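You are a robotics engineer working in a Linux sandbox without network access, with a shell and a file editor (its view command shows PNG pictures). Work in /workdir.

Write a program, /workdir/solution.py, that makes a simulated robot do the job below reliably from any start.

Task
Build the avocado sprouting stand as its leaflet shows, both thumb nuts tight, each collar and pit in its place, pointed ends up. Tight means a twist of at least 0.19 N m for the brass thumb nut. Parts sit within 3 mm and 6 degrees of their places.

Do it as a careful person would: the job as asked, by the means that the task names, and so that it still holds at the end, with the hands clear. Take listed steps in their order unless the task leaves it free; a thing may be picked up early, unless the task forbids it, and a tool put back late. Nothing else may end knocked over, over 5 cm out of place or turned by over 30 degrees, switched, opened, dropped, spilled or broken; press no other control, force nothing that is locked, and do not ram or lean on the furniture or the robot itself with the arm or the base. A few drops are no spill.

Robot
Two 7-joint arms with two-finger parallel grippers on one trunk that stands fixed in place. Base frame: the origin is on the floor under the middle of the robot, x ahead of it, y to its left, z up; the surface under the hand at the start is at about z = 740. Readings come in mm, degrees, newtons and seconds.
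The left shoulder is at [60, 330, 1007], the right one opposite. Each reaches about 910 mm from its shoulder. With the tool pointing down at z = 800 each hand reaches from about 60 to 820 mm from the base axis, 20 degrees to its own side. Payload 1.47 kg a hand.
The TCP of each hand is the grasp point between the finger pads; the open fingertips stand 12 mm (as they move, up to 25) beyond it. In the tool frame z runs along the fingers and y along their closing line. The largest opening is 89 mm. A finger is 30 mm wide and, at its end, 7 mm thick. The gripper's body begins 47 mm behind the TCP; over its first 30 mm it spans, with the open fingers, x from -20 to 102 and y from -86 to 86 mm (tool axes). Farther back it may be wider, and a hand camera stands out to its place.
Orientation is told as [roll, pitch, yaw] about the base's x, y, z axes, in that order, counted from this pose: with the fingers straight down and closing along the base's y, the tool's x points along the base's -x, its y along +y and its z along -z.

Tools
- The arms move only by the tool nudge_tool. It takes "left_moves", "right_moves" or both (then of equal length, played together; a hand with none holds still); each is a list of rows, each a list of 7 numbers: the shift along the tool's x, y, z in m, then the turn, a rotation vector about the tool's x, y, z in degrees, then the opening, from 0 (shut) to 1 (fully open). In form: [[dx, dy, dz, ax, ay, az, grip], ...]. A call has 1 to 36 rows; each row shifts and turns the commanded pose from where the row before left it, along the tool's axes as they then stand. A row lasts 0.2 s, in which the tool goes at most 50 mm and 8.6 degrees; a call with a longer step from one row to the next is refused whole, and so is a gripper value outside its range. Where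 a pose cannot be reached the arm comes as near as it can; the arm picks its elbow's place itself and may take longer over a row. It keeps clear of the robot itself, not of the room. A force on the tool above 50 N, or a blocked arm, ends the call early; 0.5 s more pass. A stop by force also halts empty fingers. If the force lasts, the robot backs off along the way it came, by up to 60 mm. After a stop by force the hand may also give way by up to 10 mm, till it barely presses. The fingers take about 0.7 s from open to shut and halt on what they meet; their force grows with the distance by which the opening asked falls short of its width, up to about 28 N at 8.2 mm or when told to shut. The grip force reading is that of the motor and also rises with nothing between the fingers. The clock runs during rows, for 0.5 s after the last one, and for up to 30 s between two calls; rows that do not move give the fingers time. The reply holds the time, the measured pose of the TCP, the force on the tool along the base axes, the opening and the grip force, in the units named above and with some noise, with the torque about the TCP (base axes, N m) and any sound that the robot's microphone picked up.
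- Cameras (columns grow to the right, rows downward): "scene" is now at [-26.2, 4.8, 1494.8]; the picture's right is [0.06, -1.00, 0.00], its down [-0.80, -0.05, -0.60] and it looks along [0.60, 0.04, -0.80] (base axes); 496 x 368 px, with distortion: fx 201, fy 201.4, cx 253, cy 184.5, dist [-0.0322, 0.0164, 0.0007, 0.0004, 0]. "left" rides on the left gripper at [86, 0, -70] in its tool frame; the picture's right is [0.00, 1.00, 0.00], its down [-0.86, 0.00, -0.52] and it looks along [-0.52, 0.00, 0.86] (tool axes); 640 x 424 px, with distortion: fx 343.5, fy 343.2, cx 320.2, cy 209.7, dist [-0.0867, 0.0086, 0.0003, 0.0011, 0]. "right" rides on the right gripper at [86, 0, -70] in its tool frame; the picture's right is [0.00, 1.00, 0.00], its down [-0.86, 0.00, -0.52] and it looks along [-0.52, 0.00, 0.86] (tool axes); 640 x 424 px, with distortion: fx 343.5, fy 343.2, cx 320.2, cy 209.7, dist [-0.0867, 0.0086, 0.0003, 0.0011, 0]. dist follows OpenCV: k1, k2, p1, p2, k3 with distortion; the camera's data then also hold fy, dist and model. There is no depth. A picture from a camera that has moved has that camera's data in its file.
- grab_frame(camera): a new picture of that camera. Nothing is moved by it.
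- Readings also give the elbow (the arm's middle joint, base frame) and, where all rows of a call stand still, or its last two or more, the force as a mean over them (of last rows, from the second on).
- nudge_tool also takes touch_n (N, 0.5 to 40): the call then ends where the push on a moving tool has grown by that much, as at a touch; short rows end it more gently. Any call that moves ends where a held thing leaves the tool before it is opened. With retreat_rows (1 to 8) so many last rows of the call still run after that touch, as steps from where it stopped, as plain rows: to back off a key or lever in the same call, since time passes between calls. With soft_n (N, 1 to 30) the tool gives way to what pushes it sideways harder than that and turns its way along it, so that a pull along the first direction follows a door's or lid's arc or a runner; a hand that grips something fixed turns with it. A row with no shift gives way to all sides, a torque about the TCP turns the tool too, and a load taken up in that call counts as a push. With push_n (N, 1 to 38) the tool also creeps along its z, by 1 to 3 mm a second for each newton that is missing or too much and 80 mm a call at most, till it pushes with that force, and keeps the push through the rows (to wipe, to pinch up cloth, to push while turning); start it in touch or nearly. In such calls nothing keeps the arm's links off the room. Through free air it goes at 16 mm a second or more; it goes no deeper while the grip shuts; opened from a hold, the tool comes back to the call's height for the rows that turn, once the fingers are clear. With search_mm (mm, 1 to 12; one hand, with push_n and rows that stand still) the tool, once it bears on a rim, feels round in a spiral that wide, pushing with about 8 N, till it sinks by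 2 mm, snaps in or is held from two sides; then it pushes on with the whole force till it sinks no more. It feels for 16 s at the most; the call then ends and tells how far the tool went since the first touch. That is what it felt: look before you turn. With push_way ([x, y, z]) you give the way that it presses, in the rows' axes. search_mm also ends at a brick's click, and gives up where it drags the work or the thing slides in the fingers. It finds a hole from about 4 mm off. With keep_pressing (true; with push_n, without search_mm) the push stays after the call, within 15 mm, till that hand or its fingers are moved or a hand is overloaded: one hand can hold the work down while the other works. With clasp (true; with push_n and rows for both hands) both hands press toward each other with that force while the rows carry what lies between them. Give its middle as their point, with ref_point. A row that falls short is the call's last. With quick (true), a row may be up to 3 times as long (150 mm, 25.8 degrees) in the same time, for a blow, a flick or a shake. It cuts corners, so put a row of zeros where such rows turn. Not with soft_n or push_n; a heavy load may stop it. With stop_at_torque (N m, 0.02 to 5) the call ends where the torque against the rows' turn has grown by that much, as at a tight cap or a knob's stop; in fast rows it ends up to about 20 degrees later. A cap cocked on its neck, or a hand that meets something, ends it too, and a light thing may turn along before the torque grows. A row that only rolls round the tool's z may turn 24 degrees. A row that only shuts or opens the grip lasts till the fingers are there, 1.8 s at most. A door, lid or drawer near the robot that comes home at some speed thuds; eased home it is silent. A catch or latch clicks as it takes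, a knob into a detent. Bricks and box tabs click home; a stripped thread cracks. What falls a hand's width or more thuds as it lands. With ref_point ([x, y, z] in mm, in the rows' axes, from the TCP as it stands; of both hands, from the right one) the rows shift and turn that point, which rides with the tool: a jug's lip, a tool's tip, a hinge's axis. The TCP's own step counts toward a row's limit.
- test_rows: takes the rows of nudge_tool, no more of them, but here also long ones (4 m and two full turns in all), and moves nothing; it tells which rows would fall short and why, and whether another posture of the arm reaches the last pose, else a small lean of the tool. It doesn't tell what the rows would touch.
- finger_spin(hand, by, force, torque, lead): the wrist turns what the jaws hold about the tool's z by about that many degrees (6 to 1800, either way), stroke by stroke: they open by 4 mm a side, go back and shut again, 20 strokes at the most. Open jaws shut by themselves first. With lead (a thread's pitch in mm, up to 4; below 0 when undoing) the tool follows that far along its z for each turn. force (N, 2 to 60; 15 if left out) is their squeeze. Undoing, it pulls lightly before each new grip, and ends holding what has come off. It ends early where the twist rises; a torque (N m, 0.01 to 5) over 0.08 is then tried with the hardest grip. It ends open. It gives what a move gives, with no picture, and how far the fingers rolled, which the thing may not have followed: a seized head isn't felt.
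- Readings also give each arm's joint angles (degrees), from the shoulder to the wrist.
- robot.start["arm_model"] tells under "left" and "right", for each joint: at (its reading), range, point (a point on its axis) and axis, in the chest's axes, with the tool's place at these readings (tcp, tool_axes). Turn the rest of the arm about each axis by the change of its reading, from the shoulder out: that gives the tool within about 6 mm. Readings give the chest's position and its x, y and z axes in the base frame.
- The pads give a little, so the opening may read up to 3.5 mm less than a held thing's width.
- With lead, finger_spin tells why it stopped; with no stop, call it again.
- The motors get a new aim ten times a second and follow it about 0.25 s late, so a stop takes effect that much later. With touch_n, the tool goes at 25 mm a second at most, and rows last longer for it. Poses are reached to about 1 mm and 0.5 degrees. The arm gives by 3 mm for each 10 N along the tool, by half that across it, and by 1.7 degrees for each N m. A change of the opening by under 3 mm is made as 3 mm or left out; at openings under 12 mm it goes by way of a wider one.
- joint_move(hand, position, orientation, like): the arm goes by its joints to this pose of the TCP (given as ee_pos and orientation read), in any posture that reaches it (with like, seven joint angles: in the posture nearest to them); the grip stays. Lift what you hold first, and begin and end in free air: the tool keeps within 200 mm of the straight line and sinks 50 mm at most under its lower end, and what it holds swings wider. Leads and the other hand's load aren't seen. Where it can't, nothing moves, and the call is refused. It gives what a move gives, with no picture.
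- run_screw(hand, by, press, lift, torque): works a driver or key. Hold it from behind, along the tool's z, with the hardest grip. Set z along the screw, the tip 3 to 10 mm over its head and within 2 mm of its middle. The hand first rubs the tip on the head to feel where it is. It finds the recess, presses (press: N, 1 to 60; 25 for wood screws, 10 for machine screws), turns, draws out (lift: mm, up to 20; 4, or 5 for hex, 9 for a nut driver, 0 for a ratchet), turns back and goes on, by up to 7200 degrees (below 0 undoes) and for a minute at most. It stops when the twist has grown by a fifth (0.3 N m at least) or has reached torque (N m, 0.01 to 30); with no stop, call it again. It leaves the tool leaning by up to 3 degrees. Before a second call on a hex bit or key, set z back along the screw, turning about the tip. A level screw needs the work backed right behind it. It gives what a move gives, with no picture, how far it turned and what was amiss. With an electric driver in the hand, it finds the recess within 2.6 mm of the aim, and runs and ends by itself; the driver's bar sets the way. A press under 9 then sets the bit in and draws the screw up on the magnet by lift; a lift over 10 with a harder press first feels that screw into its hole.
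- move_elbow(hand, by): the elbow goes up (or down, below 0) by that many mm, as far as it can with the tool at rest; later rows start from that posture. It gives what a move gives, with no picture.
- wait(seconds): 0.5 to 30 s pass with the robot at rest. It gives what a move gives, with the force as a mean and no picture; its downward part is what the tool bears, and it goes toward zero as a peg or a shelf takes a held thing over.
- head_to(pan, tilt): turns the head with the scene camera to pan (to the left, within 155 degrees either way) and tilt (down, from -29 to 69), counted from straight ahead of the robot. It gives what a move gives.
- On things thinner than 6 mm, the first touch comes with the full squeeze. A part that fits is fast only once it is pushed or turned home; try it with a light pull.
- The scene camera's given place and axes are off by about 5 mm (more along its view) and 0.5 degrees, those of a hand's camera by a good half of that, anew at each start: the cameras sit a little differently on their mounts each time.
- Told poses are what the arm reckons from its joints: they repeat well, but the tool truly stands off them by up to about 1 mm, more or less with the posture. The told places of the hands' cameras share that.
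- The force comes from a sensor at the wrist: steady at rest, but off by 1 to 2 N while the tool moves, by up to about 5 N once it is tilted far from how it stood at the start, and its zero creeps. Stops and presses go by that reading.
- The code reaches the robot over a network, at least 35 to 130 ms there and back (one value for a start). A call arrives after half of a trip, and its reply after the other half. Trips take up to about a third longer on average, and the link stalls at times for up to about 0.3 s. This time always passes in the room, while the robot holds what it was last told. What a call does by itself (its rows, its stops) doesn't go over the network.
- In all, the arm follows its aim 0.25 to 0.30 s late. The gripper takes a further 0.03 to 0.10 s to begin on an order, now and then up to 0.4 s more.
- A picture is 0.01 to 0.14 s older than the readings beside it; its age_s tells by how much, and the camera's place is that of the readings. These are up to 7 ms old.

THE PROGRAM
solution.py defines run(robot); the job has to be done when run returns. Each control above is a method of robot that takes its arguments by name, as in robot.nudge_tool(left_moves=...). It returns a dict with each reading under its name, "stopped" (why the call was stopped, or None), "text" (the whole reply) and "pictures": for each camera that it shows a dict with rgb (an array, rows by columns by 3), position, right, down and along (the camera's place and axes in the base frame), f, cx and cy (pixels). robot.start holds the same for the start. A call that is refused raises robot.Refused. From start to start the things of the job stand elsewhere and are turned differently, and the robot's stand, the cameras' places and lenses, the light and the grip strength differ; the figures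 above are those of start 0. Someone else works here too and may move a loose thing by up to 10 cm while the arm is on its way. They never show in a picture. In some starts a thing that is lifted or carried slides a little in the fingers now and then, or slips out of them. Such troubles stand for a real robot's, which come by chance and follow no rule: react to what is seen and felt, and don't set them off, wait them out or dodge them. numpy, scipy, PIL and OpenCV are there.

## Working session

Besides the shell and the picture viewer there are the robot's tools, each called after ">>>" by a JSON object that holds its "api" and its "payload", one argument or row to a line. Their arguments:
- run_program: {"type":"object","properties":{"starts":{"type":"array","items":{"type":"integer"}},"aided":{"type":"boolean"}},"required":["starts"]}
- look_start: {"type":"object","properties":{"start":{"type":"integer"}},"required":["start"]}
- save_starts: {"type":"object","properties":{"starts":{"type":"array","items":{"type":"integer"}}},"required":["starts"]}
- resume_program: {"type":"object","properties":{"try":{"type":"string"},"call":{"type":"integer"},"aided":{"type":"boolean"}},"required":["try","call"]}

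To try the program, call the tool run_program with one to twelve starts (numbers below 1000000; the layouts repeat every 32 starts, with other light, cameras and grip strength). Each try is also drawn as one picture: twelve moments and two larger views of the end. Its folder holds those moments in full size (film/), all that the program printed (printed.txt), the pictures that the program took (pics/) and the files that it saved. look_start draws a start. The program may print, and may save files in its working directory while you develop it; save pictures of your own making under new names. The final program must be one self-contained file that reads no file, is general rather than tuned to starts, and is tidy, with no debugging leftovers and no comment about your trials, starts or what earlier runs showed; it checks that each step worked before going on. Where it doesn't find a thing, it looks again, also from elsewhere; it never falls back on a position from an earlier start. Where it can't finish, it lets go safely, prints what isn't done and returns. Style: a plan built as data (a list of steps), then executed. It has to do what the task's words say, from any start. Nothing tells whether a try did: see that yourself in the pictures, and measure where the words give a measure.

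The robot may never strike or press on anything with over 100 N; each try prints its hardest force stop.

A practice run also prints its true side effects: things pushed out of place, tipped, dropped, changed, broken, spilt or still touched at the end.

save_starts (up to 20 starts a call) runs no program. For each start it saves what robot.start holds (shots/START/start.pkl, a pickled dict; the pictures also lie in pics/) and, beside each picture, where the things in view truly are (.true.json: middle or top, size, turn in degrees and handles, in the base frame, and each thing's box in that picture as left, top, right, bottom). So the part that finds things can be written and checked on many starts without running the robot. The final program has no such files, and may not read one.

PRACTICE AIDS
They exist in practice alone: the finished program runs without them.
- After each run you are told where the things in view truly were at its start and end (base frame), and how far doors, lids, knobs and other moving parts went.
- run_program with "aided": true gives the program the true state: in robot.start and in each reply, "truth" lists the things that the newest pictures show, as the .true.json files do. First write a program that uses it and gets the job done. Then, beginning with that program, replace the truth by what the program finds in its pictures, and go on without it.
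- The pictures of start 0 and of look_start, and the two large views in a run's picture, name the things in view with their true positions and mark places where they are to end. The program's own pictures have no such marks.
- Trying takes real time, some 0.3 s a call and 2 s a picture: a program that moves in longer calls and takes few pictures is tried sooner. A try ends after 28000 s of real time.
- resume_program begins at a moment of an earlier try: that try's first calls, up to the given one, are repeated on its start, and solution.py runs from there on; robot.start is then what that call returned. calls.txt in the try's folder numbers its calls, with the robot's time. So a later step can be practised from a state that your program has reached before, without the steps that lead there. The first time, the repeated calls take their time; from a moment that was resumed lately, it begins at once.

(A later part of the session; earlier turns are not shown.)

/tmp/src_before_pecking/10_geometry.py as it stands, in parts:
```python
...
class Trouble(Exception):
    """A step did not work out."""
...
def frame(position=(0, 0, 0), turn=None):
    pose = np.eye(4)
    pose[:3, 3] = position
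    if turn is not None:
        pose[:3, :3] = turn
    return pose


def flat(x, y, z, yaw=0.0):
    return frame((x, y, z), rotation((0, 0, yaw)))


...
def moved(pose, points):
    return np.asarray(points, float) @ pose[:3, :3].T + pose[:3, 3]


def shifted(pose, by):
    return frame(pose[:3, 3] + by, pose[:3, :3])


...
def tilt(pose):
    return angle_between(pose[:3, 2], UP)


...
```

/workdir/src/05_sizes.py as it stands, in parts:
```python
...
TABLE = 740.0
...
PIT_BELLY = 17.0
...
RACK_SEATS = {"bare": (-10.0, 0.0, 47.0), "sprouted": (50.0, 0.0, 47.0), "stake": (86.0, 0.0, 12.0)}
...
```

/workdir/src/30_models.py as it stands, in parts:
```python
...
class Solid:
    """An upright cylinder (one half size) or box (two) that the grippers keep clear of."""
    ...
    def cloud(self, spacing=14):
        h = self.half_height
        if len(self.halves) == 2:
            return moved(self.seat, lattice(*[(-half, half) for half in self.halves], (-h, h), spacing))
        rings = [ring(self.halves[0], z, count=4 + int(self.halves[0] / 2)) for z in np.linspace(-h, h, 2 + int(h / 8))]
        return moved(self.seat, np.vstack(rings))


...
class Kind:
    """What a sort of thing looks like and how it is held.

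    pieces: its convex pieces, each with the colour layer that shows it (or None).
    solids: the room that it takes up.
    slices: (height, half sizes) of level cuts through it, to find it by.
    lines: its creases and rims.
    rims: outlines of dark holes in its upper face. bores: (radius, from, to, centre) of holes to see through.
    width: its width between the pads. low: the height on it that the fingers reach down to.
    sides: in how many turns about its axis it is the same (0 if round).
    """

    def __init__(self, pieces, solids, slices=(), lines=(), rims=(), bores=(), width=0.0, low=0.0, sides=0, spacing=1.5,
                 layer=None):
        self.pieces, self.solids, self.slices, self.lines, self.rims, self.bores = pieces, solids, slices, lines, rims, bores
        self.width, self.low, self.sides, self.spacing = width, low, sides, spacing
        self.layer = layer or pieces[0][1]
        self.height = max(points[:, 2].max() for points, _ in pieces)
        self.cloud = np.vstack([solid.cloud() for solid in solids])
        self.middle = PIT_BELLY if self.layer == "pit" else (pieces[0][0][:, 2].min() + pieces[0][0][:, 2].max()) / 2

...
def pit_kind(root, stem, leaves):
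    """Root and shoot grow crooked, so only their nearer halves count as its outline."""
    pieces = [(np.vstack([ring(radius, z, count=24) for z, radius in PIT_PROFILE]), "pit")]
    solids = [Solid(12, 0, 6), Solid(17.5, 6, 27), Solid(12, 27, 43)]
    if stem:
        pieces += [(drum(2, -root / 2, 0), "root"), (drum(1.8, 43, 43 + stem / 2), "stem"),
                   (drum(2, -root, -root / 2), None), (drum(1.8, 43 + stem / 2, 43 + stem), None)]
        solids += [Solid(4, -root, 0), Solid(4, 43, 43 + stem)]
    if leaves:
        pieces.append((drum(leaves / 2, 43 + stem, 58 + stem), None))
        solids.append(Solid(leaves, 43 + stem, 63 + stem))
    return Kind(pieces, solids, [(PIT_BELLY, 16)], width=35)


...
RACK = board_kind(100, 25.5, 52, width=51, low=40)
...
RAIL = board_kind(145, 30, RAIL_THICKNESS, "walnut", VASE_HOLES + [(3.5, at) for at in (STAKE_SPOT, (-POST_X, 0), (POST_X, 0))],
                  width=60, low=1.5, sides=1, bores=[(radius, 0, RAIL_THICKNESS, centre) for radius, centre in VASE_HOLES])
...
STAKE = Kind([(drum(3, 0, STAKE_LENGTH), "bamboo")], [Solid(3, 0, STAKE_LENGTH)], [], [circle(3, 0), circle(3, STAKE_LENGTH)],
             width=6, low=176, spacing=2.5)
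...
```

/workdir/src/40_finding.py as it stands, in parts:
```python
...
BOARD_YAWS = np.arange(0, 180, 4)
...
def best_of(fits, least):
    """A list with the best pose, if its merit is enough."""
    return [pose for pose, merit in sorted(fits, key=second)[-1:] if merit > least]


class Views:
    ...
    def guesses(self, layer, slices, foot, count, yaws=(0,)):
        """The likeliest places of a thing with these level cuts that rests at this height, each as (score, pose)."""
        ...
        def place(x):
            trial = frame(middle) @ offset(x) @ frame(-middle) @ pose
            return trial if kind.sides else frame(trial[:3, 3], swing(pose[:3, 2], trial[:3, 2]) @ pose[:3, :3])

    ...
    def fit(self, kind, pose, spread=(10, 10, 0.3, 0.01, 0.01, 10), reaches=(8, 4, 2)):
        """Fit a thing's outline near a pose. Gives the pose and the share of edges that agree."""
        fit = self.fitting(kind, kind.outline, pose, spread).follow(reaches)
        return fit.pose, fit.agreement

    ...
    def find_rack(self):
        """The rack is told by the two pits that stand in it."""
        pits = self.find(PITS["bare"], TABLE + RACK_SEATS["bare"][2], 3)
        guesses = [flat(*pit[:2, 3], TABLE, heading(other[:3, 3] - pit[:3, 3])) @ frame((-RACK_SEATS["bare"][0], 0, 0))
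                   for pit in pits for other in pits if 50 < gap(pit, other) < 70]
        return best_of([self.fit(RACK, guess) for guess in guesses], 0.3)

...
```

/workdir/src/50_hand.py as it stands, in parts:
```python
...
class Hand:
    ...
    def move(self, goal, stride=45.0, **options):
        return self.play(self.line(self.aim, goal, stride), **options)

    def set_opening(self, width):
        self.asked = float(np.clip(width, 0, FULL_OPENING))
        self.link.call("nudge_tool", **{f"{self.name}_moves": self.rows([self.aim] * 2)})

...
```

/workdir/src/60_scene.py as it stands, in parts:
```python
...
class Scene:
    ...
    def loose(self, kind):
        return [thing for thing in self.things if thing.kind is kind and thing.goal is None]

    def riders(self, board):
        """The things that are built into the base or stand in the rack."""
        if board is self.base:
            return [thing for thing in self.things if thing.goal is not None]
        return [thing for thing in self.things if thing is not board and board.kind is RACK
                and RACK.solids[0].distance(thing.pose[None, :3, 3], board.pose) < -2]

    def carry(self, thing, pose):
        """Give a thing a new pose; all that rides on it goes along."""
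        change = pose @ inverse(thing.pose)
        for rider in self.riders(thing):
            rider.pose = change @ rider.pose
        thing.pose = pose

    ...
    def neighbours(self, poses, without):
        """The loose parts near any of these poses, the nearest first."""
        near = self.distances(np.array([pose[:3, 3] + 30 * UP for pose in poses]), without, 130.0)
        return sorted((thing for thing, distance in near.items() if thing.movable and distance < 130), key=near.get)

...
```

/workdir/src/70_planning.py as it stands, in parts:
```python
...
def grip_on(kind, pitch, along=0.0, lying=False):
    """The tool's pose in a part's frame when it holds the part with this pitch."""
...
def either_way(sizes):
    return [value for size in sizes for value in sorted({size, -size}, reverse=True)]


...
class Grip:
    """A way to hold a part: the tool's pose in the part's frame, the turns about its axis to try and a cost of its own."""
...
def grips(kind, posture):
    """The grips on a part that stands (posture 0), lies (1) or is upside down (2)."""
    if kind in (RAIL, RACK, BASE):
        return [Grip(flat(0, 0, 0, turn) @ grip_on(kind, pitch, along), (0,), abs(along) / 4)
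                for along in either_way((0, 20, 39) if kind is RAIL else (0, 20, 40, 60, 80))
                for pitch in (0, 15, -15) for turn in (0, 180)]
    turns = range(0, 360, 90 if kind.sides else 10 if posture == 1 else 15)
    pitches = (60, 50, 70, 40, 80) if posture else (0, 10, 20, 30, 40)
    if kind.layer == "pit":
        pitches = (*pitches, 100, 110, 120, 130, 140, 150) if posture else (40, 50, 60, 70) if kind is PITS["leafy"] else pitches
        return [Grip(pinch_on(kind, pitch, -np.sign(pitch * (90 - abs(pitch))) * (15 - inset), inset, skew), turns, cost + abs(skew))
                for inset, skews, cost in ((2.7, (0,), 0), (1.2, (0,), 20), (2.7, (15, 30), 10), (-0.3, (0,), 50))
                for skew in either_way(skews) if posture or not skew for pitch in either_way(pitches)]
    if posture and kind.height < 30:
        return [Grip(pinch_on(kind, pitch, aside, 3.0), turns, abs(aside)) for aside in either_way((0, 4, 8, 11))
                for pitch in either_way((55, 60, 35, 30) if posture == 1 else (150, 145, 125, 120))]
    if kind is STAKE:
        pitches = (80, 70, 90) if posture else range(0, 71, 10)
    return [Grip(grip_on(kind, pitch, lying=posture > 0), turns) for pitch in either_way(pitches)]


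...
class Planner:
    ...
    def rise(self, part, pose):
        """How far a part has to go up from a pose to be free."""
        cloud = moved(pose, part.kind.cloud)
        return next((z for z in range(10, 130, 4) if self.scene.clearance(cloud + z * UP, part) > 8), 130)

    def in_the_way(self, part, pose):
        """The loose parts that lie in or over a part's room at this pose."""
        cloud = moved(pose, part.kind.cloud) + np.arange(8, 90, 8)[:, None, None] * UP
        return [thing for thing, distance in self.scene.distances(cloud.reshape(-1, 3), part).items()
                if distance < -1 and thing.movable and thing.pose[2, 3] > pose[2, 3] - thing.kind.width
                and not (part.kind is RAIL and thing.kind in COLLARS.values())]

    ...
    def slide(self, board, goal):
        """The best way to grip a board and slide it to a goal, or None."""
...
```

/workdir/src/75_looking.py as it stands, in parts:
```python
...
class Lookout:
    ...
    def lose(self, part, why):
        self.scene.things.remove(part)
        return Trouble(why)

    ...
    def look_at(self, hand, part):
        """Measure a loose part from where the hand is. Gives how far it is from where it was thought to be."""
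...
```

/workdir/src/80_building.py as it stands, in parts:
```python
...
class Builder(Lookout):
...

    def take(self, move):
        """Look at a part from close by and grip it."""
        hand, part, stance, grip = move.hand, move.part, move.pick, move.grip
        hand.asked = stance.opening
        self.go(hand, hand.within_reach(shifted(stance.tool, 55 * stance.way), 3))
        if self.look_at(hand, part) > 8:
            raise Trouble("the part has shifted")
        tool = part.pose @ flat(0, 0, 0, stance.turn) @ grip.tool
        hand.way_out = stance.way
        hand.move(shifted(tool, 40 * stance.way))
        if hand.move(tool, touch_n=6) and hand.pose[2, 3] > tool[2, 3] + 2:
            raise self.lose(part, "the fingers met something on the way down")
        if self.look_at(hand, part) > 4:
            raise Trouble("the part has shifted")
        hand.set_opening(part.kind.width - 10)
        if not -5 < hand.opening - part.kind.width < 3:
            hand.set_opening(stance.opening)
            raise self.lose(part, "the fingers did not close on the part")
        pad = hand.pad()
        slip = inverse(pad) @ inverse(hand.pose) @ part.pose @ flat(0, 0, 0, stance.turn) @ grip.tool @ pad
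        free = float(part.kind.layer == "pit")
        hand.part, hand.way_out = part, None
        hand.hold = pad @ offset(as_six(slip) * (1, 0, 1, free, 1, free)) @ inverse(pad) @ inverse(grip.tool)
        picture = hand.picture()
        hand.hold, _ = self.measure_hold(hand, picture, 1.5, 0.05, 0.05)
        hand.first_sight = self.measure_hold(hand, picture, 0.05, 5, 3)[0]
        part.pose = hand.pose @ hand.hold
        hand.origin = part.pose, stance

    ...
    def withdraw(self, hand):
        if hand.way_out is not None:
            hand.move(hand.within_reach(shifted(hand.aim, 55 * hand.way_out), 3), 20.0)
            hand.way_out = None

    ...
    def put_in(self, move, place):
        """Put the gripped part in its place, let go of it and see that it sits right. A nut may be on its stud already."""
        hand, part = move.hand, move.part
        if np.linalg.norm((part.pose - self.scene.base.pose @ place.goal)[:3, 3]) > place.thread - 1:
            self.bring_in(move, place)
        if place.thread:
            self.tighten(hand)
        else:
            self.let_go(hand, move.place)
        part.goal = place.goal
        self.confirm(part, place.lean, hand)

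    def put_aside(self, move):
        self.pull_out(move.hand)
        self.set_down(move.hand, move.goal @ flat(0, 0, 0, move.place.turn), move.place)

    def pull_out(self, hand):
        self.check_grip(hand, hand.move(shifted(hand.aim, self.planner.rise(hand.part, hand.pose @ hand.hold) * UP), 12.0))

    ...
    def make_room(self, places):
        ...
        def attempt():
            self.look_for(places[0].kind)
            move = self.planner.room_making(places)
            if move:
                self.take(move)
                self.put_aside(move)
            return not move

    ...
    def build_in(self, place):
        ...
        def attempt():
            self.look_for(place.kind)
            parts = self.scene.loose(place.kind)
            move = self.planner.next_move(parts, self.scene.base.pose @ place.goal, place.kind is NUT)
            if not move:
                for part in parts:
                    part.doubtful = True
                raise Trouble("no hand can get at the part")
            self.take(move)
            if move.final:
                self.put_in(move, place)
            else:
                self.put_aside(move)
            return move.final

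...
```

View /workdir/start0/pics/000_scene.png

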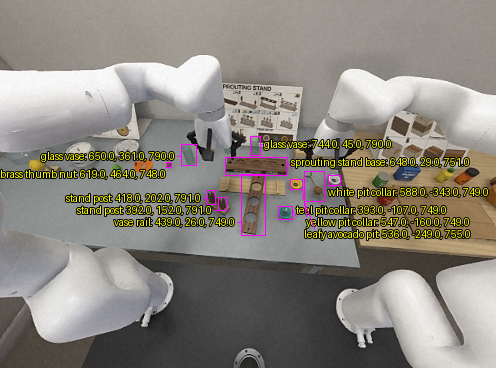

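```bash
cd /workdir && cat src/20_picture.py dev/resume.py dev/build.sh dev/x_end.py dev/sum.py dev/t_plan.py
```

```text
# ---------------------------------------------------------------- pictures and edge fitting


class Picture:
    """One camera frame. Its pose follows the latest calibration: the camera's shift and turn on its mount, then the arm's offset."""

    def __init__(self, data, mount, tool=None, opening=0.0):
        self.rgb = np.asarray(data["rgb"])
        u, _, vt = np.linalg.svd(np.array([data["right"], data["down"], data["along"]], float).T)
        self.told = frame(data["position"], u @ vt)
        self.focal = np.array([data["f"], data.get("fy", data["f"])], float)
        self.centre = np.array([data["cx"], data["cy"]], float)
        self.distortion = np.array(data.get("dist", np.zeros(5)), float)
        self.mount, self.told_tool, self.opening = mount, tool, opening
        self.smooth = cv2.GaussianBlur(self.rgb.astype(np.float32), (0, 0), 0.6)
        self.cache = {}

    @property
    def pose(self):
        return self.mounted(self.mount)

    def mounted(self, mount):
        return shifted(self.told @ offset(mount[:6]), mount[6:])

    @property
    def tool(self):
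        return shifted(self.told_tool, self.mount[6:])

    @property
    def eye(self):
        return self.pose[:3, 3]

    def pixels(self, points, pose=None):
        pose = self.pose if pose is None else pose
        q = (np.asarray(points, float) - pose[:3, 3]) @ pose[:3, :3]
        depth = np.maximum(q[..., 2], 1.0)
        x, y = q[..., 0] / depth, q[..., 1] / depth
        k1, k2, p1, p2, k3 = self.distortion
        r2 = np.minimum(x * x + y * y, 3.0)
        gain = 1 + r2 * (k1 + r2 * (k2 + r2 * k3))
        bent = np.stack([x * gain + 2 * p1 * x * y + p2 * (r2 + 2 * x * x),
                         y * gain + p1 * (r2 + 2 * y * y) + 2 * p2 * x * y], -1)
        return bent * self.focal + self.centre

    def rays(self, pixels):
        pixels = np.asarray(pixels, float)
        plain = cv2.undistortPointsIter(((pixels - self.centre) / self.focal).reshape(-1, 1, 2), np.eye(3),
                                        self.distortion, None, None, (3, 30, 1e-7)).reshape(-1, 2)
        return unit(np.c_[plain, np.ones(len(plain))] @ self.pose[:3, :3].T).reshape(pixels.shape[:-1] + (3,))

    def on_level(self, pixels, z):
        rays = self.rays(pixels)
        return self.eye + rays * ((z - self.eye[2]) / np.minimum(rays[..., 2], -0.02))[..., None]

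    def sample(self, image, pixels, outside=0.0):
        pixels = np.clip(pixels, -1e4, 1e4).astype(np.float32)
        if not pixels.size:
            return np.zeros(pixels.shape[:-1] + image.shape[2:], np.float32)
        grid = pixels if pixels.ndim == 3 else pixels.reshape(1, -1, 2)
        values = cv2.remap(image, grid[..., 0], grid[..., 1], cv2.INTER_LINEAR, borderValue=outside)
        return values.reshape(pixels.shape[:-1] + image.shape[2:])

    def cover(self, pieces, grow=0):
        """The mask of what convex pieces, given by their corner points, cover."""
        mask = np.zeros(self.rgb.shape[:2], np.uint8)
        pose = self.pose
        for points in pieces:
            points = points[(points - pose[:3, 3]) @ pose[:3, 2] > 12]
            if len(points) > 2:
                corners = np.clip(self.pixels(points, pose), -3000, 3000) * 16
                cv2.fillConvexPoly(mask, cv2.convexHull(corners.astype(np.int32)), 1, shift=4)
        return cv2.dilate(mask, np.ones((2 * grow + 1,) * 2, np.uint8)) > 0

    @property
    def clear(self):
        """1 where neither the fingers nor the picture's border are in the way."""
        if "clear" not in self.cache:
            mask = np.zeros(self.rgb.shape[:2], np.float32)
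            mask[3:-3, 3:-3] = 1
            mask[self.cover([moved(self.tool, p) for p in finger_pieces(self.opening)], 4)] = 0
            self.cache["clear"] = mask
        return self.cache["clear"]

    def layer(self, name):
        if name not in self.cache:
            self.cache[name] = LAYERS[name](self).astype(np.float32)
        return self.cache[name]


class Edges:
    """Points on a model's edges (in its own frame), their directions, and the layer that is high to their left."""

    def __init__(self, points, tangents, layer):
        self.points, self.tangents, self.layer = points, tangents, layer

    def where(self, keep):
        return Edges(self.points[keep], self.tangents[keep], self.layer)


def loop_edges(corners, layer, spacing=2.0, trim=0.0, inward=True):
    """Edges along a closed loop that runs anticlockwise as the camera sees it."""
    corners = corners if inward else corners[::-1]
    points, tangents = [], []
    for a, b in zip(corners, np.roll(corners, -1, 0)):
        length = np.linalg.norm(b - a)
        if length > 2 * trim + 1e-6:
            count = max(1, int((length - 2 * trim) / spacing))
            along = trim + (np.arange(count) + 0.5) / count * (length - 2 * trim)
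            points.append(a + np.outer(along / length, b - a))
            tangents.append(np.tile((b - a) / length, (count, 1)))
    if not points:
        return Edges(np.zeros((0, 3)), np.zeros((0, 3)), layer)
    return Edges(np.vstack(points), np.vstack(tangents), layer)


def outline_edges(picture, pose, pieces, spacing=2.0):
    """The silhouette of a body made of convex pieces, each given as (corner points, layer)."""
    to_camera = inverse(picture.pose) @ pose

    def plain(points):
        q = moved(to_camera, points)
        return (1000 * q[:, :2] / np.maximum(q[:, 2:], 1.0)).astype(np.float32)

    hulls = [points[cv2.convexHull(plain(points), clockwise=True, returnPoints=False)[:, 0]] for points, _ in pieces]
    result = []
    for index, (hull, (_, layer)) in enumerate(zip(hulls, pieces)):
        if layer is None:
            continue
        edges = loop_edges(hull, layer, spacing)
        keep = np.ones(len(edges.points), bool)
        for other in hulls[:index] + hulls[index + 1:]:
            a = plain(other)
            along = unit(np.roll(a, -1, 0) - a)
            apart = plain(edges.points)[:, None] - a
            keep &= (along[:, 0] * apart[..., 1] - along[:, 1] * apart[..., 0]).max(1) > 5
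        result.append(edges.where(keep))
    return result


class Scan:
    """How much it looks like an edge, step by step across each point of a model's edges in one picture."""

    def __init__(self, picture, pose, edge_sets, reach, clear=None):
        self.picture = picture
        self.steps = np.arange(-reach - 3.0, reach + 3.01, 0.5)
        self.points = np.vstack([np.zeros((0, 3))] + [edges.points for edges in edge_sets])
        tangents = np.vstack([np.zeros((0, 3))] + [edges.tangents for edges in edge_sets])
        layers = np.array([edges.layer for edges in edge_sets for _ in edges.points], str)
        self.at = picture.pixels(moved(pose, self.points))
        along = unit(picture.pixels(moved(pose, self.points + 0.2 * tangents)) - self.at)
        self.normals = np.c_[-along[:, 1], along[:, 0]]
        lines = self.at[:, None] + self.steps[:, None] * self.normals[:, None]
        free = picture.sample(picture.clear if clear is None else clear, lines) > 0.99
        self.usable = ndimage.minimum_filter1d(free, 9, axis=1) & (np.abs(self.steps) <= reach)
        self.usable &= self.usable[:, [len(self.steps) // 2]]
        colours = picture.sample(picture.smooth, lines)
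        self.slope = np.linalg.norm(ndimage.gaussian_filter1d(colours, 1.2, 1, 1), axis=2)
        contrast = np.linalg.norm(ndimage.gaussian_filter1d(np.log(colours + 15), 1.2, 1, 1), axis=2)
        ridge = np.maximum(contrast - 0.8 * ndimage.uniform_filter1d(contrast, 13, axis=1), 0)
        self.sharp = self.usable * ridge / (ridge + 0.015)
        self.fall = self.sharp.copy()
        for layer in set(layers) - {"any"}:
            values = picture.sample(picture.layer(layer), lines[layers == layer])
            self.fall[layers == layer] = -7 * ndimage.gaussian_filter1d(values, 2.0, 1, 1) * self.usable[layers == layer]

    def shifts(self, pose, camera=None):
        """How far across its edge each point lies at another pose."""
        return np.sum((self.picture.pixels(moved(pose, self.points), camera) - self.at) * self.normals, 1)


class Matches(Scan):
    """Where a model's edge points were found in one picture: where their layer falls or, by_sharpness, at any sharp change."""

    def __init__(self, picture, pose, edge_sets, reach, clear=None, by_sharpness=False):
        super().__init__(picture, pose, edge_sets, reach, clear)
        self.offered = int(self.usable.any(1).sum())
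        evidence = self.sharp if by_sharpness else self.fall
        rows, columns = np.arange(len(self.at)), np.arange(len(self.steps))
        best = np.argmax(np.minimum(evidence, 1.0 + 0.1 * evidence) * (1 - 0.3 * (self.steps / reach) ** 2), 1)
        peak = np.clip(np.argmax(self.slope * (np.abs(columns - best[:, None]) <= 2), 1), 1, len(columns) - 2)
        before, top, after = (self.slope[rows, peak + k] for k in (-1, 0, 1))
        found = self.steps[peak] + 0.5 * np.clip(0.5 * (after - before) / np.maximum(2 * top - before - after, 1e-6), -1, 1)
        weights = ramp(evidence[rows, best], *((0.2, 0.8) if by_sharpness else (0.1, 0.5)))
        self.points, self.at, self.normals, self.found, self.weights = (
            values[weights > 0] for values in (self.points, self.at, self.normals, found, weights))

    def residuals(self, pose, scale, camera=None):
        """Robust residuals: far misses count for little."""
        misses = self.shifts(pose, camera) - self.found
        return np.sign(misses) * np.sqrt(self.weights * np.log1p((misses / scale) ** 2)) * scale

    def support(self, pose):
        return float(np.sum((np.abs(self.shifts(pose) - self.found) < 1.2) * np.minimum(2 * self.weights, 1)))


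class Fit:
    """A pose, place(x), to be fitted to pictures, with x expected within spread of zero."""

    def __init__(self, pictures, edges_of, place, spread, masks=None):
        self.views = list(zip(pictures, masks or [None] * len(pictures)))
        self.edges_of, self.place, self.spread = edges_of, place, np.asarray(spread, float)
        self.x = np.zeros(len(spread))
        self.agreement = 0.0

    @property
    def pose(self):
        return self.place(self.x)

    def follow(self, reaches, by_sharpness=False):
        """Draw the edges to the nearest matches, within ever fewer pixels."""
        for reach in reaches:
            pose = self.pose
            matches = [Matches(p, pose, self.edges_of(p, pose), reach, mask, by_sharpness) for p, mask in self.views]

            def residuals(x):
                trial = self.place(x)
                return np.concatenate([m.residuals(trial, max(0.6, reach / 4)) for m in matches] + [x / self.spread])

            self.x = least_squares(residuals, self.x, x_scale=self.spread, max_nfev=12).x
        self.agreement = sum(m.support(self.pose) for m in matches) / max(sum(m.offered for m in matches), 25)
        return self

    def explore(self, reach, share):
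        """Try very many poses within a share of the spread and go to the one that has most edges on its side."""
        pose, dice = self.pose, np.random.default_rng(0)
        scans = [Scan(p, pose, self.edges_of(p, pose), reach, mask) for p, mask in self.views]
        used = np.concatenate([scan.usable.any(1) for scan in scans])
        evidence = np.vstack([scan.sharp * (0.6 + 0.4 * np.clip(scan.fall, -1, 1)) for scan in scans])[used]
        rates = np.array([np.concatenate([scan.shifts(self.place(self.x + 0.05 * step)) for scan in scans])[used] / 0.05
                          for step in np.diag(self.spread)], np.float32)
        rows, middle = np.arange(len(evidence)), evidence.shape[1] // 2
        best, scatter = np.zeros((1, len(self.x))), share
        for blur in (4.0, 2.5, 1.5, 0.8):
            trials = np.vstack([best, best[dice.integers(len(best), size=2500)] + scatter * dice.normal(size=(2500, len(self.x)))])
            columns = np.clip(2 * trials.astype(np.float32) @ rates + (middle + 0.5), 0, 2 * middle).astype(int)
            scores = (ndimage.gaussian_filter1d(evidence, blur, 1)[rows, columns].sum(1) * math.sqrt(1 + blur * blur / 4)
                      - 0.004 * len(rows) * np.sum((trials + self.x / self.spread) ** 2, 1))
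            best, scatter = trials[np.argsort(-scores)[:40]], scatter / 3
        self.x = self.x + best[0] * self.spread
        return self

    def pin_down(self, reach=24):
        return self.explore(reach, 1.0).explore(8, 0.25).follow((1.5, 1.5), by_sharpness=True)
# resume.py RUN step|r [laststep] [extra py] -> builds solution.py, prints try/call
import sys,glob,pickle,base64,subprocess,os
run=glob.glob(f'/workdir/runs/{sys.argv[1]}*')[0]; r=sys.argv[2]=='r'; i=-1 if r else int(sys.argv[2]); j=int(sys.argv[3]) if len(sys.argv)>3 else 99
f=f'{run}/s{i:02d}.pkl' if not r else [x for x in (f'{run}/r00.pkl',f'{run}/s00.pkl') if os.path.exists(x)][0]
raw=open(f,'rb').read(); t=pickle.loads(raw)['t']
rows=[l.split() for l in open(run+'/calls.txt') if l[0].isdigit()]
n=[int(r[0]) for r in rows if abs(float(r[1])-t)<0.051 and r[3] not in('grab_frame','test_rows')]
x=f"Builder.survey=lambda b:_load(b,{base64.b64encode(raw)!r})\nPLAN[1:]=PLAN[{i+2}:{j+3}]\n"+"\n".join(open(a[1:]).read() if a[0]=='@' else a for a in sys.argv[4:])
subprocess.run(['/workdir/dev/build.sh','dev',x]); print('try',os.path.basename(run),'call',n)
#!/bin/bash
# build.sh [dev [extra python]]
cd /workdir; python - "$@" <<'P'
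import glob,sys
parts=[open(f).read().strip('\n') for f in sorted(glob.glob('src/*.py'))]
s=parts[0]+'\n\n'+'\n\n\n'.join(parts[1:])+'\n'
if len(sys.argv)>1: s+=open('dev/tail.py').read()+'\n'+'\n'.join(sys.argv[2:])+'\n'
compile(s,'solution.py','exec'); open('solution.py','w').write(s); print(len(s.splitlines()),'lines')
P
def _x(b):
    _N['step']=13
    for k in range(5):
        part=b.scene.loose(PITS['leafy'])[0]
        allg=grips(part.kind,1); keep=list(allg); allg[:]=[g for g in keep if g.width>40]
        b.planner.answers.clear(); m=b.planner.aside(part,lambda:0.0,(part.pose,)); allg[:]=keep; _lm(None,m)
        try:
            b.take(m); m.hand.picture(); log('TRUTH',_tt(part)); b.pull_out(m.hand); m.hand.picture(); log('TRUTH',_tt(part))
            b.set_down(m.hand,m.goal@flat(0,0,0,m.place.turn),m.place)
        except Trouble: b.recover()
        b.look_for(part.kind)
PLAN[1:]=[('x',_x,())]
# sum.py RUNPREFIX [-v] -> compact summary of each run
import sys,glob,re,pickle,os,numpy as np
for d in sorted(glob.glob(f'/workdir/runs/{sys.argv[1]}*'),key=lambda d:int(d.split('start')[-1])):
    L=open(d+'/log.txt').read().split('\n'); s=int(d.split('start')[-1])
    pk=[f"{l.split()[1][:4]}{l.split()[4]}{'' if l.split()[2]=='True' else '!'}" for l in L if l.startswith('LOWER') and l.split()[4]!='0']
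    step=None; tr=[]
    for l in L:
        if l.startswith('STEP'): step=l.split()[1]
        if l.startswith('TROUBLE'): tr.append(f"{step}:{l[8:].replace('the ','')[:34]}")
        if l.startswith('SITS') and 'False' in l: tr.append(f"{step}:sits{l.split()[3]}")
        if l.startswith('Traceback'): tr.append('CRASH')
        if 'final=False' in l: tr.append(f"{step}:relay {l.split()[1]}")
    end=[l for l in L if l.startswith('END')]
    print(f"== {os.path.basename(d)} L{s%32} step{step}",end[0] if end else '', open(d+'/printed.txt').read().strip()[:60].replace('\n',' | '),'\n   pecks',' '.join(pk),'\n   ','; '.join(tr))
    if os.path.exists(d+'/truth_end.pkl'):
        th=pickle.load(open(d+'/truth_end.pkl','rb')); b=[t for t in th if t['name']=='sprouting stand base']
        if b:
            a=np.radians(b[0]['yaw']); R=np.array([[np.cos(a),np.sin(a)],[-np.sin(a),np.cos(a)]]); out=[]
            for t in th:
                if any(k in t['name'] for k in('avocado','stake')) and 'rack' not in t['name']:
                    q=R@(np.array(t['centre'][:2])-b[0]['centre'][:2]); out.append(f"{t['name'].split()[0][:5]}({q[0]:.0f},{q[1]:.0f},{t['centre'][2]:.0f})t{t['tilt']}")
            print('   ',' '.join(out))
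# t_plan.py layouts.. : plan whole job on truth scenes (both leafy directions)
exec(open('/workdir/dev/env.py').read())
NAME={id(v):k for k,v in KIND.items()}
class L0:
    reply={f'{h}_{k}':v for h,sg in(('left',1),('right',-1)) for k,v in (('ee_pos',[412,330*sg,1046]),('orientation',[0,31,180]),('gripper_width',88.8))}
def truth_scene(s,sign=0):
    L=layout(s); S=Scene(); S.table=np.array([[235,-590],[1000,-590],[1000,650],[235,650]],np.float32)
    for t in L:
        n=t['name']; x,y,z=t['centre']; F=flat(x,y,TABLE,t['yaw'])
        if n=='sprouting stand base': S.base=S.add(BASE,F)
        elif n=='stand post': S.add(POST,shifted(F,5*UP))
        elif n=='vase rail': S.add(RAIL,shifted(F,(z-744.5+1)*UP))
        elif n=='glass vase': S.add(VASE,F)
        elif 'collar' in n: S.add(COLLARS[n.split()[0]],F)
        elif 'nut' in n: S.add(NUT,F)
        elif n=='rail rest': S.add(REST,F)
        elif n.startswith('bare'):
            R=S.add(RACK,F@frame((10,0,0))).pose
            for k,nm in((PITS['bare'],'bare'),(PITS['sprouted'],'sprouted'),(STAKE,'stake')): S.add(k,R@frame(RACK_SEATS[nm]))
        elif n.startswith('leafy'):
            d=compass(t['yaw']-90+180*sign); S.add(PITS['leafy'],frame(np.array([x,y,max(z,757.5)])-41*d,swing(UP,d)))
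    P=[p.pose for p in S.loose(POST)]
    if len(P)==2: S.add(HOLDER,flat(*(P[0]+P[1])[:2,3]/2,TABLE,heading(P[1][:3,3]-P[0][:3,3])))
    for y in (0,60,120,180,-60,-120):
        T=flat(798,S.base.pose[1,3]+y,TABLE,-90)
        if S.clearance(moved(T,LEAFLET.cloud)+[0,0,10])>2: S.add(LEAFLET,T); break
    return S
def desc(m): return f"{NAME[id(m.part.kind)][:4]}{'' if m.final else '>T'}:{m.hand.name[0]}{tool_angles(m.pick.tool[:3,:3])[1]:.0f}/{tool_angles(m.place.tool[:3,:3])[1]:.0f}c{m.cost:.0f}"
def do(PL,m):
    if m.part.kind in (RACK,BASE):
        d=(m.goal-m.part.pose)[:2,3].round(); PL.scene.carry(m.part,m.goal); return str(d)
    h=m.hand; h.aim=shifted(m.pick.tool,PL.rise(m.part,m.part.pose)*UP); h.part=m.part; h.hold=inverse(m.grip.tool); h.asked=m.part.kind.width; L0.reply[h.name+'_gripper_width']=h.asked
    try: PL.route(h,shifted(m.place.tool,PL.rise(m.part,m.goal)*UP)); r=''
    except Trouble: r='NOROUTE'
    h.part=None; m.part.pose=m.goal; return r
def plan(S,first=0,last=99,room=True,verbose=False):
    PL=Planner(S,[Hand(L0,'left',1),Hand(L0,'right',-1)]); out=[]; places=list(PARTS.values()); t0=time.time(); slow=0
    for _ in range(4*room):
        m=PL.room_making(places)
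        if not m: break
        out.append('ROOM '+desc(m)+do(PL,m))
    for pl in places[first:last]:
        if not S.loose(pl.kind): out.append('no'+NAME[id(pl.kind)]); S.add(pl.kind,S.base.pose@pl.goal).goal=pl.goal; continue
        for _ in range(5):
            t1=time.time(); m=PL.next_move(S.loose(pl.kind),S.base.pose@pl.goal,pl.kind is NUT); slow=max(slow,time.time()-t1)
            if not m: out.append('FAIL '+NAME[id(pl.kind)]); p=S.loose(pl.kind)[0]; p.pose=S.base.pose@pl.goal; p.goal=pl.goal; break
            r=do(PL,m)
            if verbose or r or m.cost>45 or not m.final and m.part.kind is not NUT: out.append(desc(m)+r)
            if m.final: m.part.goal=pl.goal; break
            if tilt(m.goal)>45 and m.part.kind.height<30 or m.goal[2,3]>745 and m.part.kind.stands: m.part.pose=shifted(m.goal,-TURNING_ROOM*UP)
        else: out.append('LOOP')
    return ' '.join(out)+' [%.0fs max %.0f]'%(time.time()-t0,slow)
def real_scene(s):
    for f in sorted(glob.glob('/workdir/runs/01[4-9]*/s00.pkl')+glob.glob('/workdir/runs/0[2-9]*/[rs]00.pkl')+glob.glob('/workdir/scenes/*/s00.pkl')):
        if int(f.split('start')[-1].split('/')[0])%32==s:
            d=pickle.load(open(f,'rb')); S=Scene(); S.table=d['table']
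            for n,v in d['things']:
                t=S.add(KIND[n],v['pose'])
                if n=='BASE': S.base=t
            return S
if __name__=='__main__':
  for s in map(int,sys.argv[1:]):
        S=real_scene(s); print(s,'R' if S else 'T',plan(S or truth_scene(s,0)),flush=True)
```

```bash
cd /workdir && python dev/sum.py 014; python dev/sum.py 012; ls runs | tr '\n' ' '; cat runs/014_start64/printed.txt | head; ls runs/014_start64 | head -30 | tr '\n' ' '
```

```text
== 014_start64 L0 step13 END t1694 cpu 75 pics 268 Stopped because the part is nowhere in sight. Not done: the  
   pecks POST3 VASE2 VASE1 VASE3 
    3:part slipped out of fingers; 3:nut does not get tight; 4:relay NUT; 4:part slipped out of fingers; 4:nut does not get tight; 13:stand is not where it was; 13:part has shifted; 13:relay leafy; 13:part slipped out of fingers; 13:sits1; 13:sits3; 13:part does not sit right; 13:fingers did not close on part; 13:part is nowhere in sight; 13:part is nowhere in sight; 13:part is nowhere in sight; 13:part is nowhere in sight
    bare(-78,0,874)t1 sprou(0,0,871)t5 leafy(72,-1,892)t14 bambo(378,92,852)t0
== 014_start67 L3 step13 END t1470 cpu 57 pics 236 Stopped because the part is nowhere in sight. Not done: the  
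   pecks POST1 POST2 VASE2 spro16! spro7 
    0:relay leafy; 10:part is not where it was seen; 13:sits1; 13:sits3; 13:part does not sit right; 13:part slipped out of fingers; 13:part is nowhere in sight; 13:part is nowhere in sight; 13:part is nowhere in sight; 13:part is nowhere in sight; 13:part is nowhere in sight; 13:part is nowhere in sight
    bare(-79,2,874)t1 sprou(0,0,871)t4 leafy(72,-8,891)t20 bambo(350,83,852)t0
== 014_start70 L6 step13 END t953 cpu 38 pics 101 Stopped because no hand can take the part to its place. Not  
   pecks POST2 VASE2 VASE9 
    2:part is not where it was seen; 4:relay NUT; 12:sits1; 13:no hand can take part to its place; 13:no hand can take part to its place; 13:no hand can take part to its place; 13:no hand can take part to its place; 13:no hand can take part to its place; 13:no hand can take part to its place
    bare(-78,0,874)t4 sprou(-1,-0,871)t5 leafy(83,85,757)t91 bambo(374,118,852)t0
== 014_start71 L7 step12 END t1856 cpu 70 pics 336 Stopped because the stand's base is not in sight. Not done:  
   pecks VASE1 VASE2 VASE1 spro16! 
    4:relay NUT; 6:sits1; 11:sits1; 11:sits3; 11:part does not sit right; 12:sits1; 12:sits3; 12:part does not sit right; 12:stand is not where it was; 12:stand is not in sight; 12:stand is not in sight; 12:stand is not in sight; 12:stand's base is not in sight; 12:stand is not in sight; 12:stand's base is not in sight; 12:stand's base is not in sight
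    bare(-79,-1,874)t4 sprou(1,-0,871)t12 leafy(321,158,755)t93 bambo(361,70,852)t0
== 012_start2 L2 step14   
   pecks  
    6:left hand did not get to its pose ; 6:part slipped out of fingers; 7:part is nowhere in sight; 7:part is nowhere in sight; 7:part is nowhere in sight; 7:part is nowhere in sight
== 012_start4 L4 step8  te |     if best[0] < -12: |        ~~~~^^^ | TypeError: 'NoneType 
   pecks  
    4:no hand can take part to its place; 4:no hand can take part to its place; 4:no hand can take part to its place; 4:no hand can take part to its place; CRASH
== 012_start5 L5 step5  , in recover |     raise Trouble("stuck with a part") | <run_pat 
   pecks  
    5:part does not go into its place; 5:stuck with a part; CRASH; CRASH
002_start1 004_start1 005_start1 006_start1 007_start33 007_start34 008_start34 008_start35 008_start39 008_start41 008_start42 008_start48 008_start50 008_start55 009_start1 010_start1 010_start2 011_start2 012_start2 012_start4 012_start5 013_start5 014_start64 014_start67 014_start70 014_start71 015_start36 015_start40 015_start45 015_start46 015_start47 015_start51 015_start53 015_start54 015_start61 016_start46 Stopped because the part is nowhere in sight. Not done: the leafy pit, the stake, the last check.
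calls.txt film film.png log.txt p001.pkl p002.pkl p003.pkl p004.pkl p005.pkl p006.pkl p007.pkl p008.pkl p009.pkl p010.pkl p011.pkl p012.pkl p013.pkl p014.pkl p015.pkl p016.pkl p017.pkl p018.pkl p019.pkl p020.pkl p021.pkl p022.pkl p023.pkl p024.pkl p025.pkl p026.pkl 
```

```bash
cd /workdir && python - <<'E'
import re
def sub(f,a,b,n=1):
    s=open(f).read(); assert s.count(a)>=1,(f,a); open(f,'w').write(s.replace(a,b) if n==0 else s.replace(a,b,n))
M='src/30_models.py'
sub(M,"""    solids: the room that it takes up.
""","""    solids: the room that it takes up. foliage: the room that its leaves may take up.
""")
sub(M,"""                 layer=None):
        self.pieces, self.solids, self.slices, self.lines, self.rims, self.bores = pieces, solids, slices, lines, rims, bores
""","""                 layer=None, foliage=()):
        self.pieces, self.slices, self.lines, self.rims, self.bores = pieces, slices, lines, rims, bores
        self.solids = [*solids, *foliage]
""")
sub(M,"""        self.cloud = np.vstack([solid.cloud() for solid in solids])
""","""        self.core, self.cloud = (np.vstack([solid.cloud() for solid in group]) for group in (solids, self.solids))
""")
sub(M,"""        solids.append(Solid(leaves, 43 + stem, 63 + stem))
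    return Kind(pieces, solids, [(PIT_BELLY, 16)], width=35)""","""    return Kind(pieces, solids, [(PIT_BELLY, 16)], width=35, foliage=[Solid(leaves, 43 + stem, 63 + stem)] if leaves else [])""")
P='src/70_planning.py'
sub(P,"""        cloud = moved(pose, part.kind.cloud)
        return next(""","""        cloud = moved(pose, part.kind.core)
        return next(""")
sub(P,"cloud = moved(pose, part.kind.cloud) + np.arange(8, 90, 8)","cloud = moved(pose, part.kind.core) + np.arange(8, 90, 8)")
sub(P,"""        return [Grip(flat(0, 0, 0, turn) @ grip_on(kind, pitch, along), (0,), abs(along) / 4)
                for along in either_way((0, 20, 39) if kind is RAIL else (0, 20, 40, 60, 80))
                for pitch in (0, 15, -15) for turn in (0, 180)]""","""        return [Grip(flat(0, 0, higher, turn) @ grip_on(kind, pitch, along), (0,), abs(along) / 4 + 10 * higher)
                for higher in (0, 2) for along in either_way((0, 20, 39) if kind is RAIL else (0, 20, 40, 60, 80))
                for pitch in (0, 15, -15) for turn in (0, 180)]""")
S='src/60_scene.py'
sub(S,"""    def carry(self, thing, pose):""","""    def forget(self, part):
        \"\"\"Drop a thing from the scene. With one that stands in the rack, the rack and all in it go: it may have been shifted.\"\"\"
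        loads = [[rack, *self.riders(rack)] for rack in self.loose(RACK)]
        for thing in next((load for load in loads if part in load), [part]):
            self.things.remove(thing)

    def carry(self, thing, pose):""")
L='src/75_looking.py'
sub(L,"""        self.scene.things.remove(part)
        return Trouble(why)""","""        if part is self.scene.base:
            part.doubtful = True
        else:
            self.scene.forget(part)
        return Trouble(why)""")
B='src/80_building.py'
sub(B,'''    def take(self, move):
        """Look at a part from close by and grip it."""
        hand, part, stance, grip = move.hand, move.part, move.pick, move.grip''','''    def grasp(self, move):
        """Look at a thing from close by and close the fingers on it."""
        hand, part, stance, grip = move.hand, move.part, move.pick, move.grip''')
sub(B,'''        if not -5 < hand.opening - part.kind.width < 3:
            hand.set_opening(stance.opening)
            raise self.lose(part, "the fingers did not close on the part")
        pad = hand.pad()
''','''        if not -5 < hand.opening - part.kind.width < 3:
            hand.set_opening(stance.opening)
            raise self.lose(part, "the fingers did not close on the part")

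    def take(self, move):
        """Grip a part and see how it lies between the pads."""
        hand, part, stance, grip = move.hand, move.part, move.pick, move.grip
        self.grasp(move)
        pad = hand.pad()
''')
sub(B,'''    def put_aside(self, move):
        self.pull_out(move.hand)
''','''    def slide(self, move):
        """Grip a board and slide it over the table. What lay against it may roll."""
        hand, board = move.hand, move.part
        step, lying = (move.goal - board.pose)[:3, 3], self.scene.neighbours([board.pose @ frame((x, 0, 0)) for x in (-90, 0, 90)], board)
        self.grasp(move)
        start = hand.pose
        hand.move(shifted(hand.aim, step), 4.0, touch_n=15)
        self.scene.carry(board, shifted(board.pose, (hand.pose - start)[:3, 3] * (1, 1, 0)))
        for part in lying:
            part.doubtful |= tilt(part.pose) > 45
        hand.set_opening(move.place.opening)
        hand.way_out = move.place.way
        self.withdraw(hand)
        self.look_at(hand, board)

    def put_aside(self, move):
        """Carry out a move that does not end in a place of the stand."""
        if not move.part.movable:
            return self.slide(move)
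        self.take(move)
        self.pull_out(move.hand)
''')
sub(B,'''        hand, part = move.hand, move.part
        if np.linalg.norm((part.pose''','''        hand, part = move.hand, move.part
        self.take(move)
        if np.linalg.norm((part.pose''')
sub(B,'"""Put the gripped part in its place,','"""Put a part in its place,')
sub(B,'''                self.take(move)
                self.put_aside(move)''','''                self.put_aside(move)''')
sub(B,'''            self.take(move)
            if move.final:''','''            if move.final:''')
F='src/40_finding.py'
sub(F,'''        """The rack is told by the two pits that stand in it."""
''','''        """The rack is told by the pits and the stake that stand in it."""
''')
sub(F,'''        return best_of([self.fit(RACK, guess) for guess in guesses], 0.3)''','''        fits = [self.fit(RACK, guess) for guess in guesses]
        for _, guess in () if best_of(fits, 0.3) else self.guesses(RACK.layer, RACK.slices, TABLE, 3, BOARD_YAWS):
            pose, agreement = self.fit(RACK, guess, reaches=(16, 8, 4, 2))
            ways = pose, pose @ flat(0, 0, 0, 180)
            fits.append((max(ways, key=lambda way: self.fit(STAKE, way @ frame(RACK_SEATS["stake"]))[1]), agreement))
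        return best_of(fits, 0.3)''')
E
dev/build.sh && cat dev/env.py | head -50 && cat dev/t_stock.py && (timeout 560 python dev/t_plan.py 9 21 23 10 > /tmp/a.txt 2>&1 &) ; timeout 560 python dev/t_plan.py 30 12 28; sleep 5; cat /tmp/a.txt
```

```text
2158 lines
import sys,glob,pickle,os,time,json
sys.path.insert(0,'/workdir/dev')
for _f in sorted(glob.glob('/workdir/src/*.py')): exec(compile(open(_f).read(),_f,'exec'))
from truth import layout,named
np.set_printoptions(precision=2,suppress=True,linewidth=200)
def load(f,mount=None):
    data,_,r=pickle.load(open(f,'rb'))
    h=min(('left','right'),key=lambda h:np.linalg.norm(np.array(r[h+'_ee_pos'])-data['position']))
    tool=frame(r[h+'_ee_pos'],Rotation.from_euler('xyz',r[h+'_orientation'],degrees=True).as_matrix()@TOOL_DOWN)
    p=Picture(data,np.zeros(9) if mount is None else mount,tool,r[h+'_gripper_width']); p.hand=h; p.name=f; return p
def draw(p,pose,edges,matches=None,scale=2,im=None):
    if im is None: im=cv2.resize(p.rgb[:,:,::-1].copy(),None,fx=scale,fy=scale,interpolation=cv2.INTER_CUBIC)
    f=lambda u:(int((u[0]+.5)*scale),int((u[1]+.5)*scale))
    for e in edges:
        for u in p.pixels(moved(pose,e.points)): cv2.circle(im,f(np.clip(u,-5000,5000)),1,(0,255,0),-1)
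    if matches is not None:
        for u in matches.targets: cv2.circle(im,f(u),1,(0,0,255),-1)
    return im
def tile(ims,cols,out='/workdir/pics/m.png'):
    H=max(i.shape[0] for i in ims);W=max(i.shape[1] for i in ims)
    ims=[np.pad(i,((0,H-i.shape[0]),(0,W-i.shape[1]),(0,0))) for i in ims]
    while len(ims)%cols: ims.append(np.zeros_like(ims[0]))
    cv2.imwrite(out,np.vstack([np.hstack(ims[i:i+cols]) for i in range(0,len(ims),cols)]))
def dd(s): return f'/workdir/runs/007_start33' if s==33 else f'/workdir/runs/008_start{s}'
SURV=(33,34,35,39,41,42,48,50,55)
def survey(s,cal=False,names=('near','far','midfar','midnear')):
    C=pickle.load(open('/workdir/dev/cal.pkl','rb')); out=[]
    for h in ('left','right'):
        m=np.r_[C[(s,h)][0],0,0,0] if cal else np.zeros(9)
        out+=[load(f'{dd(s)}/{h}_{n}.pkl',m) for n in names if os.path.exists(f'{dd(s)}/{h}_{n}.pkl')]
    return out
KIND={k:v for k,v in list(globals().items()) if isinstance(v,Kind)}; KIND.update(COLLARS); KIND.update(PITS)
def lp(run,n):
    d=pickle.load(open(glob.glob(f'/workdir/runs/{run}*/p{n:03d}.pkl')[0],'rb')); T=d['told']
    p=Picture(dict(rgb=d['rgb'],right=T[:3,0],down=T[:3,1],along=T[:3,2],position=T[:3,3],f=d['focal'][0],fy=d['focal'][1],cx=d['centre'][0],cy=d['centre'][1],dist=d['distortion']),d['mount'],d['told_tool'],d['opening'])
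    p.truth=d.get('truth'); p.truth=p.truth['things'] if isinstance(p.truth,dict) else p.truth; p.call=d.get('call'); p.held=d['held']; p.things=d['things']; p.n=n; p.hand=d['hand']; return p
def six(T): return np.r_[T[:3,3],rotation_vector(T[:3,:3])]

def scene_of(p):
    S=Scene()
    for n,T,g in p.things:
        t=S.add(KIND[n],T); t.goal=g; t.name=n
        if n=='BASE': S.base=t
    return S
def pics(run): return sorted(int(f[-7:-4]) for f in glob.glob(glob.glob(f'/workdir/runs/{run}*')[0]+'/p[0-9]*.pkl'))
# t_stock.py RUNPREFIX : compare s00.pkl with the truth, crop leafy
import sys; A=sys.argv[1:]; sys.argv=['x']; __name__='m'
exec(open('/workdir/dev/t_plan.py').read())
TN={'POST':'stand post','RAIL':'vase rail','VASE':'glass vase','NUT':'brass thumb nut','white':'white pit collar','teal':'teal pit collar','yellow':'yellow pit collar','bare':'bare avocado pit','sprouted':'sprouted avocado pit','leafy':'leafy avocado pit','STAKE':'bamboo stake','BASE':'sprouting stand base'}
ims=[]
for d in sorted(sum((glob.glob(f'/workdir/runs/{a}*') for a in A),[]),key=lambda d:int(d.split('start')[-1])):
    s=int(d.split('start')[-1]); th=pickle.load(open(d+'/s00.pkl','rb'))['things']; L=layout(s); out=[]
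    for k,n in TN.items():
        f=[v['pose'] for nm,v in th if nm==k]; t=[x for x in L if x['name']==n]
        if len(f)<STOCK.get(KIND[k],1): out.append('MISSING '+k)
        for P in f:
            c=moved(P,(0,0,41 if k=='leafy' else 4))
            e=min([np.linalg.norm(c[:2]-x['centre'][:2]) for x in t] or [-1])
            if e>3: out.append(f'{k} off {e:.0f}')
    lf=[v['pose'] for nm,v in th if nm=='leafy']; ll=[v['pose'] for nm,v in th if nm=='LEAFLET']
    print(s,s%32,out,[(moved(P,(0,0,17)).round(),round(heading(P[:3,2]))) for P in lf],[P[:2,3].round() for P in ll],[n for n in ('RACK','HOLDER','REST') if n not in [x[0] for x in th]])
    pt=np.array(named(L,'leafy')[0]['centre']); p=min((lp(os.path.basename(d),n) for n in range(1,9)),key=lambda p:np.linalg.norm(p.eye-pt)+1e3*(p.sample(p.clear,p.pixels(pt[None]))[0]<.5))
    size=300; u=p.pixels(pt); sc=size/2/(120*p.focal[0]/((pt-p.eye)@p.pose[:3,2]))
    M=np.array([[sc,0,size/2-sc*u[0]],[0,sc,size/2-sc*u[1]]]); im=cv2.warpAffine(p.rgb[:,:,::-1].copy(),M,(size,size),flags=cv2.INTER_CUBIC)
    for P in lf:
        for e in KIND['leafy'].all_edges(p,P):
            for v in p.pixels(moved(P,e.points))[::2]:
                v=np.round(M@[*v,1]).astype(int)
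                if 0<=v[0]<size and 0<=v[1]<size: im[v[1],v[0]]=(0,255,0)
    cv2.putText(im,'L%d'%(s%32),(4,16),0,.5,(0,0,255),1); ims.append(im)
tile(ims,5)
30 T ROOM BASE>T:l0/0c41[-35.  20.] whit>T:r20/20c37 bare:r40/40c47 spro:r30/30c78 leaf:l20/-70c71 FAIL STAKE [29s max 17]
12 T leaf:r-30/60c61 STAK:r60/60c76 [5s max 2]
28 T leaf:r20/-70c96 [9s max 5]
```

```bash
sleep 100; cat /tmp/a.txt; cd /workdir; cat dev/t_why.py; cat dev/t_map.py
```

```text
9 R ROOM leaf>T:r18/5c141 leaf:r-30/60c58 [50s max 1]
21 R noNUT leaf>T:r15/10c80 leaf:l-30/60c58 [9s max 5]
23 R ROOM leaf>T:l2/10c75 nowhite leaf:l30/-60c59 STAK:l60/60c67 [10s max 1]
10 R FAIL leafy [4s max 1]
import sys; A=sys.argv[1:]; sys.argv=['x']; __name__='m'
exec(open('/workdir/dev/t_plan.py').read())
import collections
def why(PL,part,pose,top=4):
    rise=PL.rise(part,pose); print('rise',rise,'inway',[NAME[id(t.kind)] for t in PL.in_the_way(part,pose)],'at',pose[:3,3])
    rows=[]; S=PL.scene; nre=0
    for grip,turns,cost in [(g.tool,g.turns,g.cost) for g in grips(part.kind,round(tilt(part.pose)/90))]:
        for h in PL.hands:
            for turn in turns:
                tool=pose@flat(0,0,0,turn)@grip; sl=angle_between(tool[:3,2],-UP)
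                if sl>82: continue
                sp,tw=h.spare_reach(shifted(tool,rise*UP)),abs(h.twist(tool))
                if sp<-25 or tw>(150 if sl<25 else 110): continue
                for way in (UP,-tool[:3,2]):
                    pts=moved(tool,gripper_cloud(round(part.kind.width+12)))+np.array([0,12,30,60])[:,None,None]*way
                    d={NAME[id(t.kind)]:round(v,1) for t,v in S.distances(pts.reshape(-1,3),part,12.).items() if v<12}; d['table']=round(pts[0,:,2].min()-TABLE,1)
                    d={k:float(v) for k,v in d.items()}; rows.append((round(min(min(d.values()),sp-4),1),h.name,tool_angles(tool[:3,:3]).round(),round(sp),round(tw),cost,int(way[2]==1),d,round(PL.crowding(part,pose,tool,part.kind.width+12,way),0) if min(d.values())>0 else None))
    rows.sort(key=lambda r:-r[0])
    for r in rows[:top]: print('  ',r)
s,sign,name=int(A[0]),int(A[1]),A[2]
S=real_scene(s) or truth_scene(s,sign); PL=Planner(S,[Hand(L0,'left',1),Hand(L0,'right',-1)]); places=list(PARTS.values())
i=[k for k,p in enumerate(places) if p.kind is KIND[name]][int(A[3]) if len(A)>3 else 0]
print('base',S.base.pose[:3,3],heading(S.base.pose[:,0]))
for upto in ((0,i) if name=='leafy' else (i,)):
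  with S.filled(places[:upto]):
    part=S.loose(KIND[name])[0]; why(PL,part,part.pose)
    if upto==i and name!='leafy': why(PL,part,S.base.pose@places[i].goal)
import sys; A=sys.argv[1:]; sys.argv=['x']; __name__='m'
exec(open('/workdir/dev/t_plan.py').read())
def draw_scene(S,label,c=None,half=170,size=340):
    im=np.full((size,size,3),225,np.uint8); k=size/2/half
    c=moved(S.loose(PITS['leafy'])[0].pose,(0,0,40))[:2] if c is None else c
    f=lambda P:np.c_[size/2-(P[:,1]-c[1])*k,size/2-(P[:,0]-c[0])*k]
    for t in sorted(S.things,key=lambda t:t.kind is PITS['leafy']):
        for so in t.kind.solids:
            h=cv2.convexHull((f(moved(t.pose,so.cloud()))*8).astype(np.int32)); cv2.polylines(im,[h],True,(0,0,200) if t.kind is PITS['leafy'] else (90,60,0),1,cv2.LINE_AA,3)
        u=f(t.pose[None,:3,3])[0]; cv2.putText(im,NAME[id(t.kind)][:4],(int(u[0]-12),int(u[1])),0,.35,(0,100,0),1)
    cv2.putText(im,label+' @%d,%d'%tuple(c),(4,14),0,.5,(0,0,0),1); return cv2.copyMakeBorder(im,1,1,1,1,0)
tile([draw_scene(real_scene(int(a)) or truth_scene(int(a),0),a,half=230) for a in A],4)
```

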